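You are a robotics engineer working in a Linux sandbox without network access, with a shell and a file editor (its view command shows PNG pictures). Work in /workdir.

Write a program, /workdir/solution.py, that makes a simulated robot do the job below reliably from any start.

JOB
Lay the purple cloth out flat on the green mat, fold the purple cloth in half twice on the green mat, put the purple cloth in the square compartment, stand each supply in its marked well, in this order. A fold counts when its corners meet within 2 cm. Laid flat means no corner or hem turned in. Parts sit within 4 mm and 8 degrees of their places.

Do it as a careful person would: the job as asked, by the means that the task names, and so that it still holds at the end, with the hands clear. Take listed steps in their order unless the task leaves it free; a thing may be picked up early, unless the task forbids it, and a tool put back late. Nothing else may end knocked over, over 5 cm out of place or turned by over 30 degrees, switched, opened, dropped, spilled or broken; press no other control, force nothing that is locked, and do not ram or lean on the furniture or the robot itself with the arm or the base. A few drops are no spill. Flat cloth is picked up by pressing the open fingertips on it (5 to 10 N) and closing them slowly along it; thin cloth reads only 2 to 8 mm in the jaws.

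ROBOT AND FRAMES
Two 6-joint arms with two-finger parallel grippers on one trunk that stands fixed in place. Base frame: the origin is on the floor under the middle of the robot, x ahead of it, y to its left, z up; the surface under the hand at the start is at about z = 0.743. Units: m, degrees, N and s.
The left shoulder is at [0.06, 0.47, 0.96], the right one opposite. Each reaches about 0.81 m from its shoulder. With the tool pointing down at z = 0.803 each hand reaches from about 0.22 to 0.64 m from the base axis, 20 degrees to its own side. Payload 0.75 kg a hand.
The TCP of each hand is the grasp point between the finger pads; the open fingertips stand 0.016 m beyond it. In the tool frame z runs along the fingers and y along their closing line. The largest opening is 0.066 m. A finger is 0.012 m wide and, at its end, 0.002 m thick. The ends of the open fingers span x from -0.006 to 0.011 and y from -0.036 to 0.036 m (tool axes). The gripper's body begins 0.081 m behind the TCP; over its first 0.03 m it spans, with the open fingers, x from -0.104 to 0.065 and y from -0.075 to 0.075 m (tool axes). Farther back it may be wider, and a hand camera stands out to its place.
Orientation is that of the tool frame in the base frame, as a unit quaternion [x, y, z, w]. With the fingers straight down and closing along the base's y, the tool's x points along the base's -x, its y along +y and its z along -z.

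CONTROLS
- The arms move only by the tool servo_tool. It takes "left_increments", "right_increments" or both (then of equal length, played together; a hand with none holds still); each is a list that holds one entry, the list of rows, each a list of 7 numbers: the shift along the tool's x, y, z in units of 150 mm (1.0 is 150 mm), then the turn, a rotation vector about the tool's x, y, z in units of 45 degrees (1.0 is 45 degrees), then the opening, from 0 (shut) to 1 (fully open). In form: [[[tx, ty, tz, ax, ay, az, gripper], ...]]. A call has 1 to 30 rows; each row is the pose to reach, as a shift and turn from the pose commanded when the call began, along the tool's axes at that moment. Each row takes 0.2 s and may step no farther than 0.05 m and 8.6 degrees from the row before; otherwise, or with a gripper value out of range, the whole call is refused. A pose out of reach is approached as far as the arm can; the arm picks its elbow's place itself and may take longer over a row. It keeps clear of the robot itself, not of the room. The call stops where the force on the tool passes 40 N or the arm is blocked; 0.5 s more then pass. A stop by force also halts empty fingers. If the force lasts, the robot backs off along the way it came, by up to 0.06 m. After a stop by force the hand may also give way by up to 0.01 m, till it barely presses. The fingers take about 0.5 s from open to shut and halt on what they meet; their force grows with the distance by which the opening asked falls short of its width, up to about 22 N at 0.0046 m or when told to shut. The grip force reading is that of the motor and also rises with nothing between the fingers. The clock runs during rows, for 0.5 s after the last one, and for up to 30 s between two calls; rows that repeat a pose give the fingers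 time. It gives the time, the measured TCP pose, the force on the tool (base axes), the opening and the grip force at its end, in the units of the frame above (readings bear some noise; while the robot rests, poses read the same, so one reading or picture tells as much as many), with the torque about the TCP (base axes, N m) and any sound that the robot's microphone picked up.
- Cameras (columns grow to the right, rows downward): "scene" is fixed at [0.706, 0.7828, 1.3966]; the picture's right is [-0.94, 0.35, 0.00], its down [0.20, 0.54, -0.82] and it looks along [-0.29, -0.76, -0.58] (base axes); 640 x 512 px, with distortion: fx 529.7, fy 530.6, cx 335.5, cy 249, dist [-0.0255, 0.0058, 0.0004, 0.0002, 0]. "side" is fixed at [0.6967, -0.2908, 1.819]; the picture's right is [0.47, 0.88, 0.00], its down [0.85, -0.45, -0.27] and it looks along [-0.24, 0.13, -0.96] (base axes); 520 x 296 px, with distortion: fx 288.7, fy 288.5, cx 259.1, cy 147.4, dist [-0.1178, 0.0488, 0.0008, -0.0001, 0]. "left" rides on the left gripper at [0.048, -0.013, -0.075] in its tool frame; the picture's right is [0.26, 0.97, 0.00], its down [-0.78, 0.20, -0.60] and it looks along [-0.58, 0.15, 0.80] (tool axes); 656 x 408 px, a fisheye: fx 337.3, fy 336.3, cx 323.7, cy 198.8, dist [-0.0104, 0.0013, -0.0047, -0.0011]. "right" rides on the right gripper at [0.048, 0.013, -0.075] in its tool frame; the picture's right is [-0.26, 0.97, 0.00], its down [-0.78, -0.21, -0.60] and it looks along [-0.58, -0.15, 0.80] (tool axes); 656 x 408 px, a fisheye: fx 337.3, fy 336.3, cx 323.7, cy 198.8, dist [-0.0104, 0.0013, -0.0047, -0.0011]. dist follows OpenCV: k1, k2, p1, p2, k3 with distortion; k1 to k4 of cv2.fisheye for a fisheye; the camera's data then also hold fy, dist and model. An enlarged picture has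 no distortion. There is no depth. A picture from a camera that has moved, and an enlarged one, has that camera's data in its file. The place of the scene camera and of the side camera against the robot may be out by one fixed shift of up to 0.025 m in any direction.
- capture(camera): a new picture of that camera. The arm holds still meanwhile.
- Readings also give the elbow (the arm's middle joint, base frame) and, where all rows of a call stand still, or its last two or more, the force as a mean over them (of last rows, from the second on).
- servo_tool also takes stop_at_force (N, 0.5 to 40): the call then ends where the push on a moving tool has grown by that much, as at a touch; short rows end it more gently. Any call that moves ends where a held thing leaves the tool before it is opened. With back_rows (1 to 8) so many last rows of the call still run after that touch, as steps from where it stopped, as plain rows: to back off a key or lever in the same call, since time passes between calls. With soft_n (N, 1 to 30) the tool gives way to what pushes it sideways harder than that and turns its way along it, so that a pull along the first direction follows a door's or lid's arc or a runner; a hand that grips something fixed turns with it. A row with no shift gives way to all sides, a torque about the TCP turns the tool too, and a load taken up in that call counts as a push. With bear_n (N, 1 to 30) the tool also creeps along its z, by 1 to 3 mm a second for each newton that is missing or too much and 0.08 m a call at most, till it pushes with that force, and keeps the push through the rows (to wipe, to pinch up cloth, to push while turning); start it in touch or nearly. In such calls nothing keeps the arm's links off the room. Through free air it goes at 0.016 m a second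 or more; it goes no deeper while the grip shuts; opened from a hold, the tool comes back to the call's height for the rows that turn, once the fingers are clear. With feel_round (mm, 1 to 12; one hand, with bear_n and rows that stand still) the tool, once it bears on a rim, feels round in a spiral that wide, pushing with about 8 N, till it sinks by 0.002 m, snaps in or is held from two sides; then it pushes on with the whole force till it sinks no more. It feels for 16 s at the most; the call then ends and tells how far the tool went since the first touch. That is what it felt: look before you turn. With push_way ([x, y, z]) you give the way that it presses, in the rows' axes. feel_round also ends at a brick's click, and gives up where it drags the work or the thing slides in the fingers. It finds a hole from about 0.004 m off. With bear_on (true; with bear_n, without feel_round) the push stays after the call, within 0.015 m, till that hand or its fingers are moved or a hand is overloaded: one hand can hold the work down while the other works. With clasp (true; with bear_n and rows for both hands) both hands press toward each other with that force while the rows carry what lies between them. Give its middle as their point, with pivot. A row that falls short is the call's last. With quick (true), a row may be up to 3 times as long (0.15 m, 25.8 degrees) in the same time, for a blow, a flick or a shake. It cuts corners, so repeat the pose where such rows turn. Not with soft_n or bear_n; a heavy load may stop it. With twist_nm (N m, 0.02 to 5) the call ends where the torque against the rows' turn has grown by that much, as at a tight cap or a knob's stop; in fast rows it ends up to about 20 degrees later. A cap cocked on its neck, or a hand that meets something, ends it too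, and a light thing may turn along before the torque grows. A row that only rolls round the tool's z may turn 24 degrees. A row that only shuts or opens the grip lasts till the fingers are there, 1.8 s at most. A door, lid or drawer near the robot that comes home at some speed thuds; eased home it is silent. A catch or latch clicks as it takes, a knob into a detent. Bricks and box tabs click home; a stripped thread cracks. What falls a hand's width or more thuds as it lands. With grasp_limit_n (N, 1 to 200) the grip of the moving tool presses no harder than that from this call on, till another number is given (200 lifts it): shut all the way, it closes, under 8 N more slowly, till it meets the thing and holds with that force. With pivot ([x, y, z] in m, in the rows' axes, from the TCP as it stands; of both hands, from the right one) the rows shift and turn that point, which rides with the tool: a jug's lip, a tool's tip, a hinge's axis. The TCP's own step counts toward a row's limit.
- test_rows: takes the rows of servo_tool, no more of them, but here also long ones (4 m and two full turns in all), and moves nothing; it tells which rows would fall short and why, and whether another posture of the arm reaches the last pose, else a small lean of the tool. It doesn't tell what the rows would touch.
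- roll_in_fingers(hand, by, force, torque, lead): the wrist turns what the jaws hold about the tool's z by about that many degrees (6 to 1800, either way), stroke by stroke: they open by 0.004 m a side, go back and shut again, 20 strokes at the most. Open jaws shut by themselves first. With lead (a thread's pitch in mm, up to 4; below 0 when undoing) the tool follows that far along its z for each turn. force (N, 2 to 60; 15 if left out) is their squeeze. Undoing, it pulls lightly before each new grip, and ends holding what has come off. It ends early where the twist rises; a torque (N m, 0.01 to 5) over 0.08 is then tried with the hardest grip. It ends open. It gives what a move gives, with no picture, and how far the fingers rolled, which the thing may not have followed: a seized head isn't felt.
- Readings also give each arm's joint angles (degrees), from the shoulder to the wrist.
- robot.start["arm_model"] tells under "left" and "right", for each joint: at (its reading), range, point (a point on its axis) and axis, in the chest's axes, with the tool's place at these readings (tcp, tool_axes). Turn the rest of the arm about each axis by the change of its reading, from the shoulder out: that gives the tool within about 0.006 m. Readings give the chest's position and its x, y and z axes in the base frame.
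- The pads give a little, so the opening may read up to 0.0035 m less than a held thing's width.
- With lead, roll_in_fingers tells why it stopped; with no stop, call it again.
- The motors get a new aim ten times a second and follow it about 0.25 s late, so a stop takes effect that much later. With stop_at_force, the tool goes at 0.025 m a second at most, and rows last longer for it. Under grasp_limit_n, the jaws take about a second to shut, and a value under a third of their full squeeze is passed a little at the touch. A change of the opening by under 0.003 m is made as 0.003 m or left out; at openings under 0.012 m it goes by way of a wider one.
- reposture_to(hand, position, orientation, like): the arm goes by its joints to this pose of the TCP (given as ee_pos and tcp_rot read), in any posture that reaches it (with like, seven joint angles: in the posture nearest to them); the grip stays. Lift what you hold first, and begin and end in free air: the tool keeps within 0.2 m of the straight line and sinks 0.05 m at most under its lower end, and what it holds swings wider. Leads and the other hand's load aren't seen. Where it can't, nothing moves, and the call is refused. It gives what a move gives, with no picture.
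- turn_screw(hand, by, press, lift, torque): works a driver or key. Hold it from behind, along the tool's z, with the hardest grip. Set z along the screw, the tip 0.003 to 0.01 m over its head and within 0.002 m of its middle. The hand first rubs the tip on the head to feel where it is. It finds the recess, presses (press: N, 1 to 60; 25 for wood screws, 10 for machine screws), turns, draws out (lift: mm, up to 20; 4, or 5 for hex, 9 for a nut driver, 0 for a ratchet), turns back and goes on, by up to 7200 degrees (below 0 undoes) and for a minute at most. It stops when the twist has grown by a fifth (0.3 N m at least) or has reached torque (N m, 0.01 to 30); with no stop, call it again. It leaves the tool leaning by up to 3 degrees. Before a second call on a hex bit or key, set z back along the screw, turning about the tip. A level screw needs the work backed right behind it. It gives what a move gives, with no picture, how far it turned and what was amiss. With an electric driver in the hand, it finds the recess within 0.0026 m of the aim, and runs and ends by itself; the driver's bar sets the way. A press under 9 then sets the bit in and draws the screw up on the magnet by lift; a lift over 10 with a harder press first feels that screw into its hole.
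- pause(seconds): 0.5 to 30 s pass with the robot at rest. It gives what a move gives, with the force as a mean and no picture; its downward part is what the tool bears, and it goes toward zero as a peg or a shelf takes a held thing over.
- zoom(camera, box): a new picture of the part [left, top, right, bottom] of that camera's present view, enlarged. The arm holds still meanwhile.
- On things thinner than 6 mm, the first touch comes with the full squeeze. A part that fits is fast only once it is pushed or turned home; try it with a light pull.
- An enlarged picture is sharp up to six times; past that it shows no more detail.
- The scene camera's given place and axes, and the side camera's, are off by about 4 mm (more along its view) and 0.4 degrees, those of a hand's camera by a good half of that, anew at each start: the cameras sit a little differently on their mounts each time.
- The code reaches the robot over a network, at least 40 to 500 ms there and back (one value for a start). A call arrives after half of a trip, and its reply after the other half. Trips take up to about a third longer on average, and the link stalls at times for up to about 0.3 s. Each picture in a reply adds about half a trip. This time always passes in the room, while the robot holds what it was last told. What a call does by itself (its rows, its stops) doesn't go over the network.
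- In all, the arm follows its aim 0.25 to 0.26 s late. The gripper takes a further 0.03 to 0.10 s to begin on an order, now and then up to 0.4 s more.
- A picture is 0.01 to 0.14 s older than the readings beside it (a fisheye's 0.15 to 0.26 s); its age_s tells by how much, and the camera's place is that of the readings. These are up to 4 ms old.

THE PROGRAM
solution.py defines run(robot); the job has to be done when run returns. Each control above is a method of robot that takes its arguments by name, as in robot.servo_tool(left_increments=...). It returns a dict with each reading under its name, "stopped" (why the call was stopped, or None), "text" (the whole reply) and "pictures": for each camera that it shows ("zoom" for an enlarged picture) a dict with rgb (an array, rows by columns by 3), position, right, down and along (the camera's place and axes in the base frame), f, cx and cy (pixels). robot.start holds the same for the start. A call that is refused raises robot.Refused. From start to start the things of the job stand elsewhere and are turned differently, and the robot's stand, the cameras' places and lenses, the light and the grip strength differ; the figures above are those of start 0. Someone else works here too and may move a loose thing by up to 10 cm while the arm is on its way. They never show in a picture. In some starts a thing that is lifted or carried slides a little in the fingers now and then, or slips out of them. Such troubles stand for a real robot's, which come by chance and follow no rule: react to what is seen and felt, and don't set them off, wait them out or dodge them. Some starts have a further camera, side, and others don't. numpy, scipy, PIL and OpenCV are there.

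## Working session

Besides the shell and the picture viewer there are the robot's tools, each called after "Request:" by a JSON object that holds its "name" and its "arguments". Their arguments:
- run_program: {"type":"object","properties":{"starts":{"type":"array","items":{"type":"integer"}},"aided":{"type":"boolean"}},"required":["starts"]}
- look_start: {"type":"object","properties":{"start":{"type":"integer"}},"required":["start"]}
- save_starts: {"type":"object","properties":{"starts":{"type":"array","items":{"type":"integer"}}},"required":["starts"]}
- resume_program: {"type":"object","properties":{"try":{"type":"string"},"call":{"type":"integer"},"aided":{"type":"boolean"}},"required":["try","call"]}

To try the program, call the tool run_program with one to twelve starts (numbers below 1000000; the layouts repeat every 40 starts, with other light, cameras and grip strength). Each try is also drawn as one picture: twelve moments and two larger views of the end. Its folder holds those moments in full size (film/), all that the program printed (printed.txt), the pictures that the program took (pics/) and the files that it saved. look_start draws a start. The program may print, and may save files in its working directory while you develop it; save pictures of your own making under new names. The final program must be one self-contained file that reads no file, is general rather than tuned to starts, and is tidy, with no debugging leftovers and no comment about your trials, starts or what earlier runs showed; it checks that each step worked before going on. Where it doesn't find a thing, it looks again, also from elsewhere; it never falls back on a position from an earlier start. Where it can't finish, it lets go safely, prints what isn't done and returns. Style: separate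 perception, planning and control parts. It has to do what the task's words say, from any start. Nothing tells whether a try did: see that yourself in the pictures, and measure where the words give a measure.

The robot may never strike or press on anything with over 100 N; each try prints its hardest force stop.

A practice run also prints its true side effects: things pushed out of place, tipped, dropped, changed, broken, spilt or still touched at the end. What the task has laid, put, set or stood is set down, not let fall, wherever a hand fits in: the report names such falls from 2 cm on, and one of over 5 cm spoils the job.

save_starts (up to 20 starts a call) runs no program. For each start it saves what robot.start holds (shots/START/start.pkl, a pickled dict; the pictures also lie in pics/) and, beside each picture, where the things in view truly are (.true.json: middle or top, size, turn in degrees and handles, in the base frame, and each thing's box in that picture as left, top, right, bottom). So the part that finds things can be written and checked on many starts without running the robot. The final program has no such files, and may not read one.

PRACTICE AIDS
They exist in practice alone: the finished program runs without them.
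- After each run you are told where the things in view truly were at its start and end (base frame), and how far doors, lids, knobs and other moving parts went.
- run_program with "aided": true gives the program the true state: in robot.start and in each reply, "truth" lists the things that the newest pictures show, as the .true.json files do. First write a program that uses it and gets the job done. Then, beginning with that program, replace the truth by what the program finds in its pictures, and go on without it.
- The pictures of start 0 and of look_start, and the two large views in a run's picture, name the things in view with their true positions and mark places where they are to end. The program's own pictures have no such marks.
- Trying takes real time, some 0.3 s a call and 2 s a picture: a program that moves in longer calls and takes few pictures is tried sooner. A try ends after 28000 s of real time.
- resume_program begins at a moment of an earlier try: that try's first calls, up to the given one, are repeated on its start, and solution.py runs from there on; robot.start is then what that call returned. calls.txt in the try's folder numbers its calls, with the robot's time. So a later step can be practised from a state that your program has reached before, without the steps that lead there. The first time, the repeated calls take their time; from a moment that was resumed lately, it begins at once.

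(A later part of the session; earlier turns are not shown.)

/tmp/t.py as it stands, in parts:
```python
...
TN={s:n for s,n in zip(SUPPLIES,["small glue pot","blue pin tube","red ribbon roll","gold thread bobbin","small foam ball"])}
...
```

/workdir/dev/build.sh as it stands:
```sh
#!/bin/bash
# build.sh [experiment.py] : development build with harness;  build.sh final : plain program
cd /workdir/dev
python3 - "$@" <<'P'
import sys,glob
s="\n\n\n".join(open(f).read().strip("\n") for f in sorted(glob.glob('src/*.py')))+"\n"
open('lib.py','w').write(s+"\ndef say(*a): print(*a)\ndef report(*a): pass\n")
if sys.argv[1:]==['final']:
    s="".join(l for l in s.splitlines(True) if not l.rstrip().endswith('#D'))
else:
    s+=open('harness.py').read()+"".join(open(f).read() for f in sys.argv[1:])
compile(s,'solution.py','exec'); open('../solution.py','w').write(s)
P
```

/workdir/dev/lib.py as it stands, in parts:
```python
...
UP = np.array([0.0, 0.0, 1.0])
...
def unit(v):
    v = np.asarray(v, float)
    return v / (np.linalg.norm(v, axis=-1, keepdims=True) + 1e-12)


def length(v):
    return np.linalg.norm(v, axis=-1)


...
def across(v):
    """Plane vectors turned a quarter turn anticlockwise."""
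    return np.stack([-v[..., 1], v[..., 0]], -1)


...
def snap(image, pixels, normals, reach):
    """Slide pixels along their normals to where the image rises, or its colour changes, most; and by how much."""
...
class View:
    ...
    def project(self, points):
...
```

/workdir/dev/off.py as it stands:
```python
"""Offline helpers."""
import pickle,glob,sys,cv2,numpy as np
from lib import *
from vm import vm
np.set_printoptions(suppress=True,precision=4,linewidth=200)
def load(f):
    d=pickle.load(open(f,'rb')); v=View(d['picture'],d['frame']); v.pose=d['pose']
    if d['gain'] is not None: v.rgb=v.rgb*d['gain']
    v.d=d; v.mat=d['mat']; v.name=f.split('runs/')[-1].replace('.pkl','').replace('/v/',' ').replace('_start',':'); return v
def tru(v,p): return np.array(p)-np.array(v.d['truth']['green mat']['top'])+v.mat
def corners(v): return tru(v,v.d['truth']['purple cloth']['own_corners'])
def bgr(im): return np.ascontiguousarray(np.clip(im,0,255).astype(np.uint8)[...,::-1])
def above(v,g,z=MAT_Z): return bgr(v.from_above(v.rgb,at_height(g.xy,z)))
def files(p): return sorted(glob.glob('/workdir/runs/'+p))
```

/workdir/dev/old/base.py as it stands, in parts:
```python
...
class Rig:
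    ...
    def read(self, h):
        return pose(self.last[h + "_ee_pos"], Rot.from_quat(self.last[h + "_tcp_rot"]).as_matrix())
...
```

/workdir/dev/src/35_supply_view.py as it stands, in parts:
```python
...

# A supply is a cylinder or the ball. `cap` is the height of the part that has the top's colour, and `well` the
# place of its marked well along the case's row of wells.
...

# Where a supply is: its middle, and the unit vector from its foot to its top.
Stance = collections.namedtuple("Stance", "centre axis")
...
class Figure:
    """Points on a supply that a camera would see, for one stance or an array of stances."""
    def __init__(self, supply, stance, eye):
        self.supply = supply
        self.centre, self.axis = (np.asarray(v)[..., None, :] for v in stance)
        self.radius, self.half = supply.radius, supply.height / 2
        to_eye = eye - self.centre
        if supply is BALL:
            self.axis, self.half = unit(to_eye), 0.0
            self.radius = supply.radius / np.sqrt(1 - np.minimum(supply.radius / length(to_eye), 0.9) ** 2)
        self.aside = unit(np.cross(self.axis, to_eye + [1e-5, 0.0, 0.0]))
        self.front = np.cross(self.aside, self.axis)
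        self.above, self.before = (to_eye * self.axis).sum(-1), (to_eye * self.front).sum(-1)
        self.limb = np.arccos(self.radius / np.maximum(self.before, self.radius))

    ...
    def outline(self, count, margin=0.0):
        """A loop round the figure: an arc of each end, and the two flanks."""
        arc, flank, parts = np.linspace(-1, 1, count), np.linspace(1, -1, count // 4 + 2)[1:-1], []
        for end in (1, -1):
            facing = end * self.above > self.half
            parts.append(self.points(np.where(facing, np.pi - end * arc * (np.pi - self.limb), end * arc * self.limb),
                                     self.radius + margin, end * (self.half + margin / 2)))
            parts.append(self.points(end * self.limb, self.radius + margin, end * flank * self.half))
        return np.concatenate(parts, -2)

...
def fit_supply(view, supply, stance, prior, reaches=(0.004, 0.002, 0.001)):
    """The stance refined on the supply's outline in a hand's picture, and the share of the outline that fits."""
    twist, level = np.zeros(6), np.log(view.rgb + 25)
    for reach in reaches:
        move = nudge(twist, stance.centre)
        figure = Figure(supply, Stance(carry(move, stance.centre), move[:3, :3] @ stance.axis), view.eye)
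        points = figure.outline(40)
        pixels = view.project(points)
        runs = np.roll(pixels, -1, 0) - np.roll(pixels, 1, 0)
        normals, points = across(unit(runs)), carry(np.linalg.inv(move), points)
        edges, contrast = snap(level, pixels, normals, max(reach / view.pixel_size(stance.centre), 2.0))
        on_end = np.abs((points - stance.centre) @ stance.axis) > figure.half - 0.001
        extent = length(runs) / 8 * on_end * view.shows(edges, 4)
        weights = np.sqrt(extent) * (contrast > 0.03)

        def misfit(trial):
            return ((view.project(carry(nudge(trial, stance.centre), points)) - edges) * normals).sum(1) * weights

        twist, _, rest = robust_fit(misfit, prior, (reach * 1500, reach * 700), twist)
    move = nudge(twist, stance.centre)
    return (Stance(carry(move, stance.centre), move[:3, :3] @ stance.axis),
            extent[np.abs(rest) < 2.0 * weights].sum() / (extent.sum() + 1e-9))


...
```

View /workdir/pics/m.png

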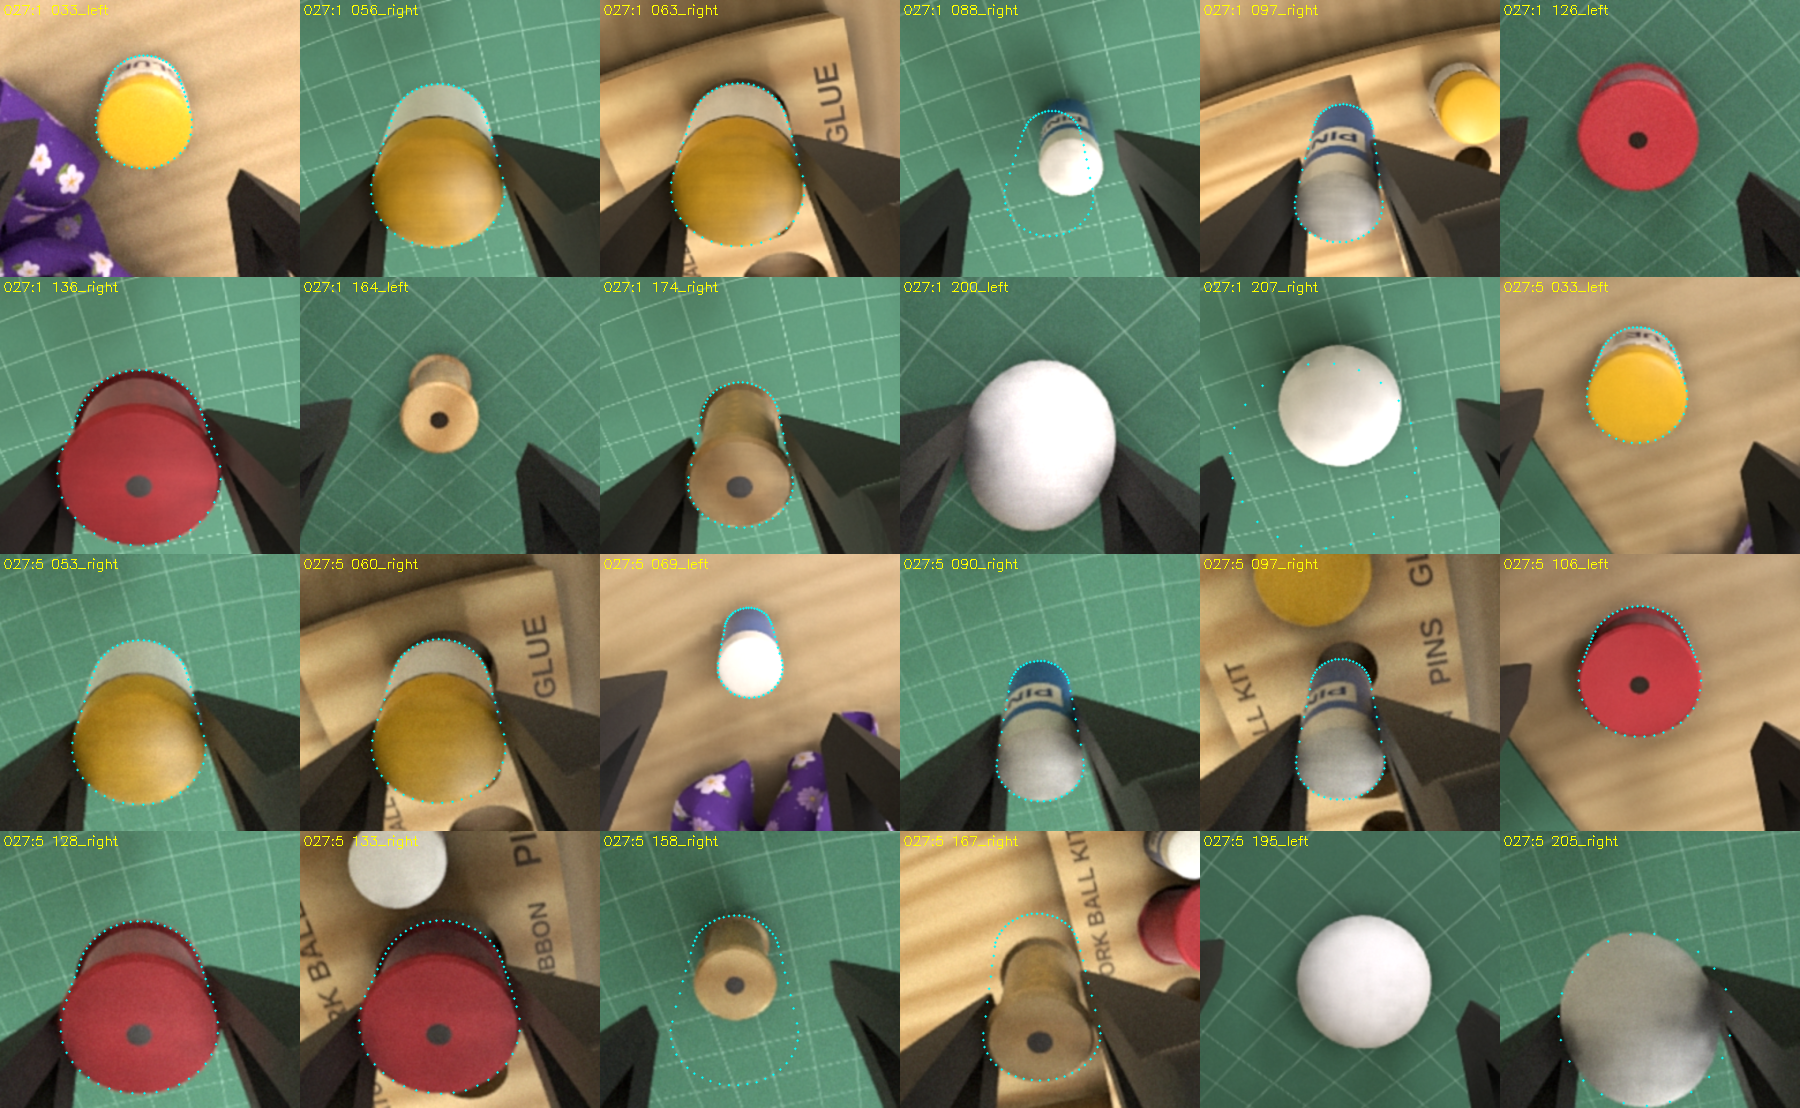

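```bash
cd /workdir/dev; python3 - <<'P'
s=open('src/35_supply_view.py').read()
old=s[s.index("# A supply is a cylinder"):s.index("# Where a supply is")]
new='''# A supply is a cylinder or the ball. `ends` are the radii of its top and foot, `cap` is the height of the part that
# has the top's colour, and `well` the place of its marked well along the case's row of wells.
Supply = collections.namedtuple("Supply", "name radius height ends cap top side well")
BALL = Supply("foam ball", 0.022, 0.044, (0.022, 0.022), 0.0, "white", "white", 0.0808)
SUPPLIES = (Supply("glue pot", 0.016, 0.042, (0.0152, 0.0155), 0.013, "yellow", "white", -0.0823),
            Supply("pin tube", 0.010, 0.048, (0.0098, 0.0095), 0.010, "white", "blue", -0.0433),
            Supply("ribbon roll", 0.019, 0.030, (0.0189, 0.019), 0.002, "red", "red", -0.0043),
            Supply("thread bobbin", 0.0125, 0.040, (0.0124, 0.0125), 0.004, "wood", "gold", 0.0369), BALL)

'''
s=s.replace(old,new)
s=s.replace('''        self.radius, self.half = supply.radius, supply.height / 2
''','''        self.radius, self.half, self.ends = supply.radius, supply.height / 2, supply.ends
''').replace('''0.9) ** 2)
''','''0.9) ** 2)
            self.ends = (self.radius, self.radius)
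''').replace('''        for end in (1, -1):
            facing''','''        for end, radius in zip((1, -1), self.ends):
            facing''').replace("self.radius + margin, end * (self.half + margin / 2)))","radius + margin, end * (self.half + margin / 2)))")
s=s.replace("points = figure.outline(40)","points = figure.outline(60)")
open('src/35_supply_view.py','w').write(s)
P
./build.sh; cat > /tmp/t4.py <<'P'
import sys; sys.path.insert(0,'/tmp')
from t import *
def groups(s):
    fs=[f for f in files(f'027_start{s}/v/*.pkl') if int(f.split('/')[-1][:3])>31]; st=[i for i,f in enumerate(fs) if 'left' in f and (i==0 or 'left' not in fs[i-1])]
    return [fs[a:b] for a,b in zip(st,st[1:]+[len(fs)-3])]
if __name__=='__main__':
  for k,u in enumerate(SUPPLIES):
    rows=[]
    for s in (1,4,5,6,9,12):
        for i,h in ((2,'left'),(3,'left'),(4,'right'),(5,'right')):
            v=load(groups(s)[k][i]); c=tru(v,v.d['truth'][TN[u]]['centre']); pr=np.diag(np.array([.003,.003,.003,.02,.02,.01])**-2.)
            f,sh=fit_supply(v,u,Stance(c,UP),pr)
            if sh<0.8: continue
            fig=Figure(u,f,v.eye); P=fig.outline(60); px=v.project(P); nr=across(unit(np.roll(px,-1,0)-np.roll(px,1,0))); nr*=np.sign(((px-px.mean(0))*nr).sum(1).mean())
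            e,cn=snap(np.log(v.rgb+25),px,nr,4); d=((e-px)*nr).sum(1)*length(P-v.eye)/337*1000; b=d[75:135]
            rows.append([i,(f.centre-c)[2]*1000,np.median(d[:60]),np.median(b[20:40]),np.median(np.r_[b[4:14],b[46:56]]),sh,(f.axis@v.d['tips'][h][:3,0])*57])
    rows=np.array(rows)
    for i in (2,3,4,5): print(u.name,i,len(rows[rows[:,0]==i]),'dz,top,footmid,footside,share,tilt',rows[rows[:,0]==i,1:].mean(0).round(2),rows[rows[:,0]==i,1].std().round(2))
P
python3 /tmp/t4.py
```

```text
glue pot 2 6 dz,top,footmid,footside,share,tilt [ 0.05 -0.01 -0.12  0.16  0.99  0.44] 0.5
glue pot 3 6 dz,top,footmid,footside,share,tilt [ 4.42  0.01 -0.14  0.14  1.    1.7 ] 2.45
glue pot 4 6 dz,top,footmid,footside,share,tilt [ 1.14 -0.   -0.14  0.13  1.    1.14] 0.4
glue pot 5 6 dz,top,footmid,footside,share,tilt [-0.33 -0.   -0.12  0.15  0.94  0.95] 0.37
pin tube 2 6 dz,top,footmid,footside,share,tilt [ 0.48  0.01 -0.16  0.19  0.98  1.28] 0.89
pin tube 3 6 dz,top,footmid,footside,share,tilt [ 3.69  0.03 -0.05  0.13  0.97  2.25] 2.48
pin tube 4 6 dz,top,footmid,footside,share,tilt [ 1.49  0.   -0.08  0.49  0.96  1.62] 1.0
pin tube 5 6 dz,top,footmid,footside,share,tilt [-0.35 -0.01 -0.09  0.13  0.95  0.77] 0.16
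ribbon roll 2 6 dz,top,footmid,footside,share,tilt [-1.09  0.01  0.17 -0.1   0.93  1.52] 0.57
ribbon roll 3 6 dz,top,footmid,footside,share,tilt [ 2.83  0.04  0.02 -0.15  0.93  2.83] 2.52
ribbon roll 4 6 dz,top,footmid,footside,share,tilt [-1.03  0.03 -0.07 -0.23  0.96  2.47] 0.28
ribbon roll 5 6 dz,top,footmid,footside,share,tilt [-2.37  0.   -0.12  0.07  0.96  0.77] 0.53
thread bobbin 2 6 dz,top,footmid,footside,share,tilt [-1.71 -0.02 -0.03  0.05  0.96  0.32] 0.55
thread bobbin 3 6 dz,top,footmid,footside,share,tilt [ 2.9   0.02 -0.06 -0.02  0.98  2.25] 2.64
thread bobbin 4 6 dz,top,footmid,footside,share,tilt [-0.11  0.01 -0.05 -0.17  0.98  1.85] 0.35
thread bobbin 5 6 dz,top,footmid,footside,share,tilt [-2.66 -0.02 -0.17  0.14  0.93  0.26] 1.01
foam ball 2 0 dz,top,footmid,footside,share,tilt [nan nan nan nan nan nan] nan
foam ball 3 6 dz,top,footmid,footside,share,tilt [3.01 0.01 0.   0.   1.   1.45] 2.67
foam ball 4 6 dz,top,footmid,footside,share,tilt [-0.19 -0.    0.    0.    1.    0.55] 0.33
foam ball 5 0 dz,top,footmid,footside,share,tilt [nan nan nan nan nan nan] nan/tmp/t4.py:18: RuntimeWarning: Mean of empty slice.
  for i in (2,3,4,5): print(u.name,i,len(rows[rows[:,0]==i]),'dz,top,footmid,footside,share,tilt',rows[rows[:,0]==i,1:].mean(0).round(2),rows[rows[:,0]==i,1].std().round(2))
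numpy/_core/_methods.py:136: RuntimeWarning: invalid value encountered in divide
  ret = um.true_divide(
numpy/_core/_methods.py:222: RuntimeWarning: Degrees of freedom <= 0 for slice
  ret = _var(a, axis=axis, dtype=dtype, out=out, ddof=ddof,
numpy/_core/_methods.py:180: RuntimeWarning: invalid value encountered in divide
  arrmean = um.true_divide(arrmean, div, out=arrmean,
numpy/_core/_methods.py:214: RuntimeWarning: invalid value encountered in scalar divide
  ret = ret.dtype.type(ret / rcount)
```

```bash
cd /workdir/dev; cp -r src old/src_ctx3; grep -h "out of reach" ../runs/02[27]*/log.txt | sed -E 's/^\[[^]]*\] //' | awk '{k=$0; gsub(/[0-9.]+/,"N",k); if(!(k in s)){s[k]=1; print}}' | cut -c1-260; grep -h "ball.*gap" ../runs/027_start9/log.txt | head -2; python3 - <<'P'
import pickle
E=pickle.load(open('/workdir/runs/027_start0/log.pkl','rb'))
for n,name,kw,r in E:
    if n==38: print(repr(r['stopped']), r['text'][:200], '...', r['text'][-300:], len(kw['left_increments'][0]))
P
```

```text
REPLY servo_tool ["left hand out of reach, approached as far as the arm can: row 5 (row 5: the arm would meet the robot's body; short by 0.006 m and 2.0 degrees)"]
REPLY servo_tool ['left hand out of reach, approached as far as the arm can: row 6 (row 6: joint 2 at its end (1 is at the shoulder); short by 0.002 m and 3.0 degrees)', 'stopped in row 6 (left hand): the held thing left the tool; the commanded pose is now the
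REPLY servo_tool ["right hand out of reach, approached as far as the arm can: row 2 (row 2: the arm would meet the robot's body; short by 0.009 m and 0.0 degrees)"]
REPLY servo_tool ["left hand out of reach, approached as far as the arm can: row 1 (row 1: the arm would meet the robot's body; short by 0.008 m and 1.0 degrees)", "right hand out of reach, approached as far as the arm can: row 1 (row 1: the arm would meet the
REPLY servo_tool ["left hand out of reach, approached as far as the arm can: row 2 (row 2: the arm can't take that pose from this posture; short by 0.011 m and 4.0 degrees)"]
REPLY servo_tool ['left hand out of reach, approached as far as the arm can: row 8 (row 8: joint 2 at its end (1 is at the shoulder); short by 0.027 m and 1.0 degrees)']
REPLY servo_tool ['left hand out of reach, approached as far as the arm can: row 7 (row 7: the arm is stretched; short by 0.025 m and 2.0 degrees)']
[#185 262s r412] RES lifted small foam ball left gap 0.0368 in hand [0, -1, -8] tilt 1
[#187 265s r418] RES carried small foam ball left gap 0.0368 in hand [-1, 1, -7] tilt 2
None time: 52.0
left_ee_pos: [0.4041, -0.0245, 0.8387]
left_tcp_rot: [0.502, 0.865, 0.004, 0.01]
left_force: [-3.8, 6.2, 0.5]
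left_ft_torque: [-0.09, -0.08, 0.0]
left_opening: 0.031
left_grip_force: 10.4
l ... ng: 0.066
right_grip_force: 0.1
right_joint angles: [-13.5, -9.5, 0.0, 107.9, 0.3, 82.9, -14.3]
right_elbow: [0.069, -0.472, 1.2659]
left joints allow a turn about the tool's z of: [170.0, -180.0]
chest position: [-0.0, -0.0002, 0.9601]
chest axes: [[1.0, 0.0, 0.0], [0.0, 1.0, 0.0], [0.0, 0.0, 1.0]] 14
```

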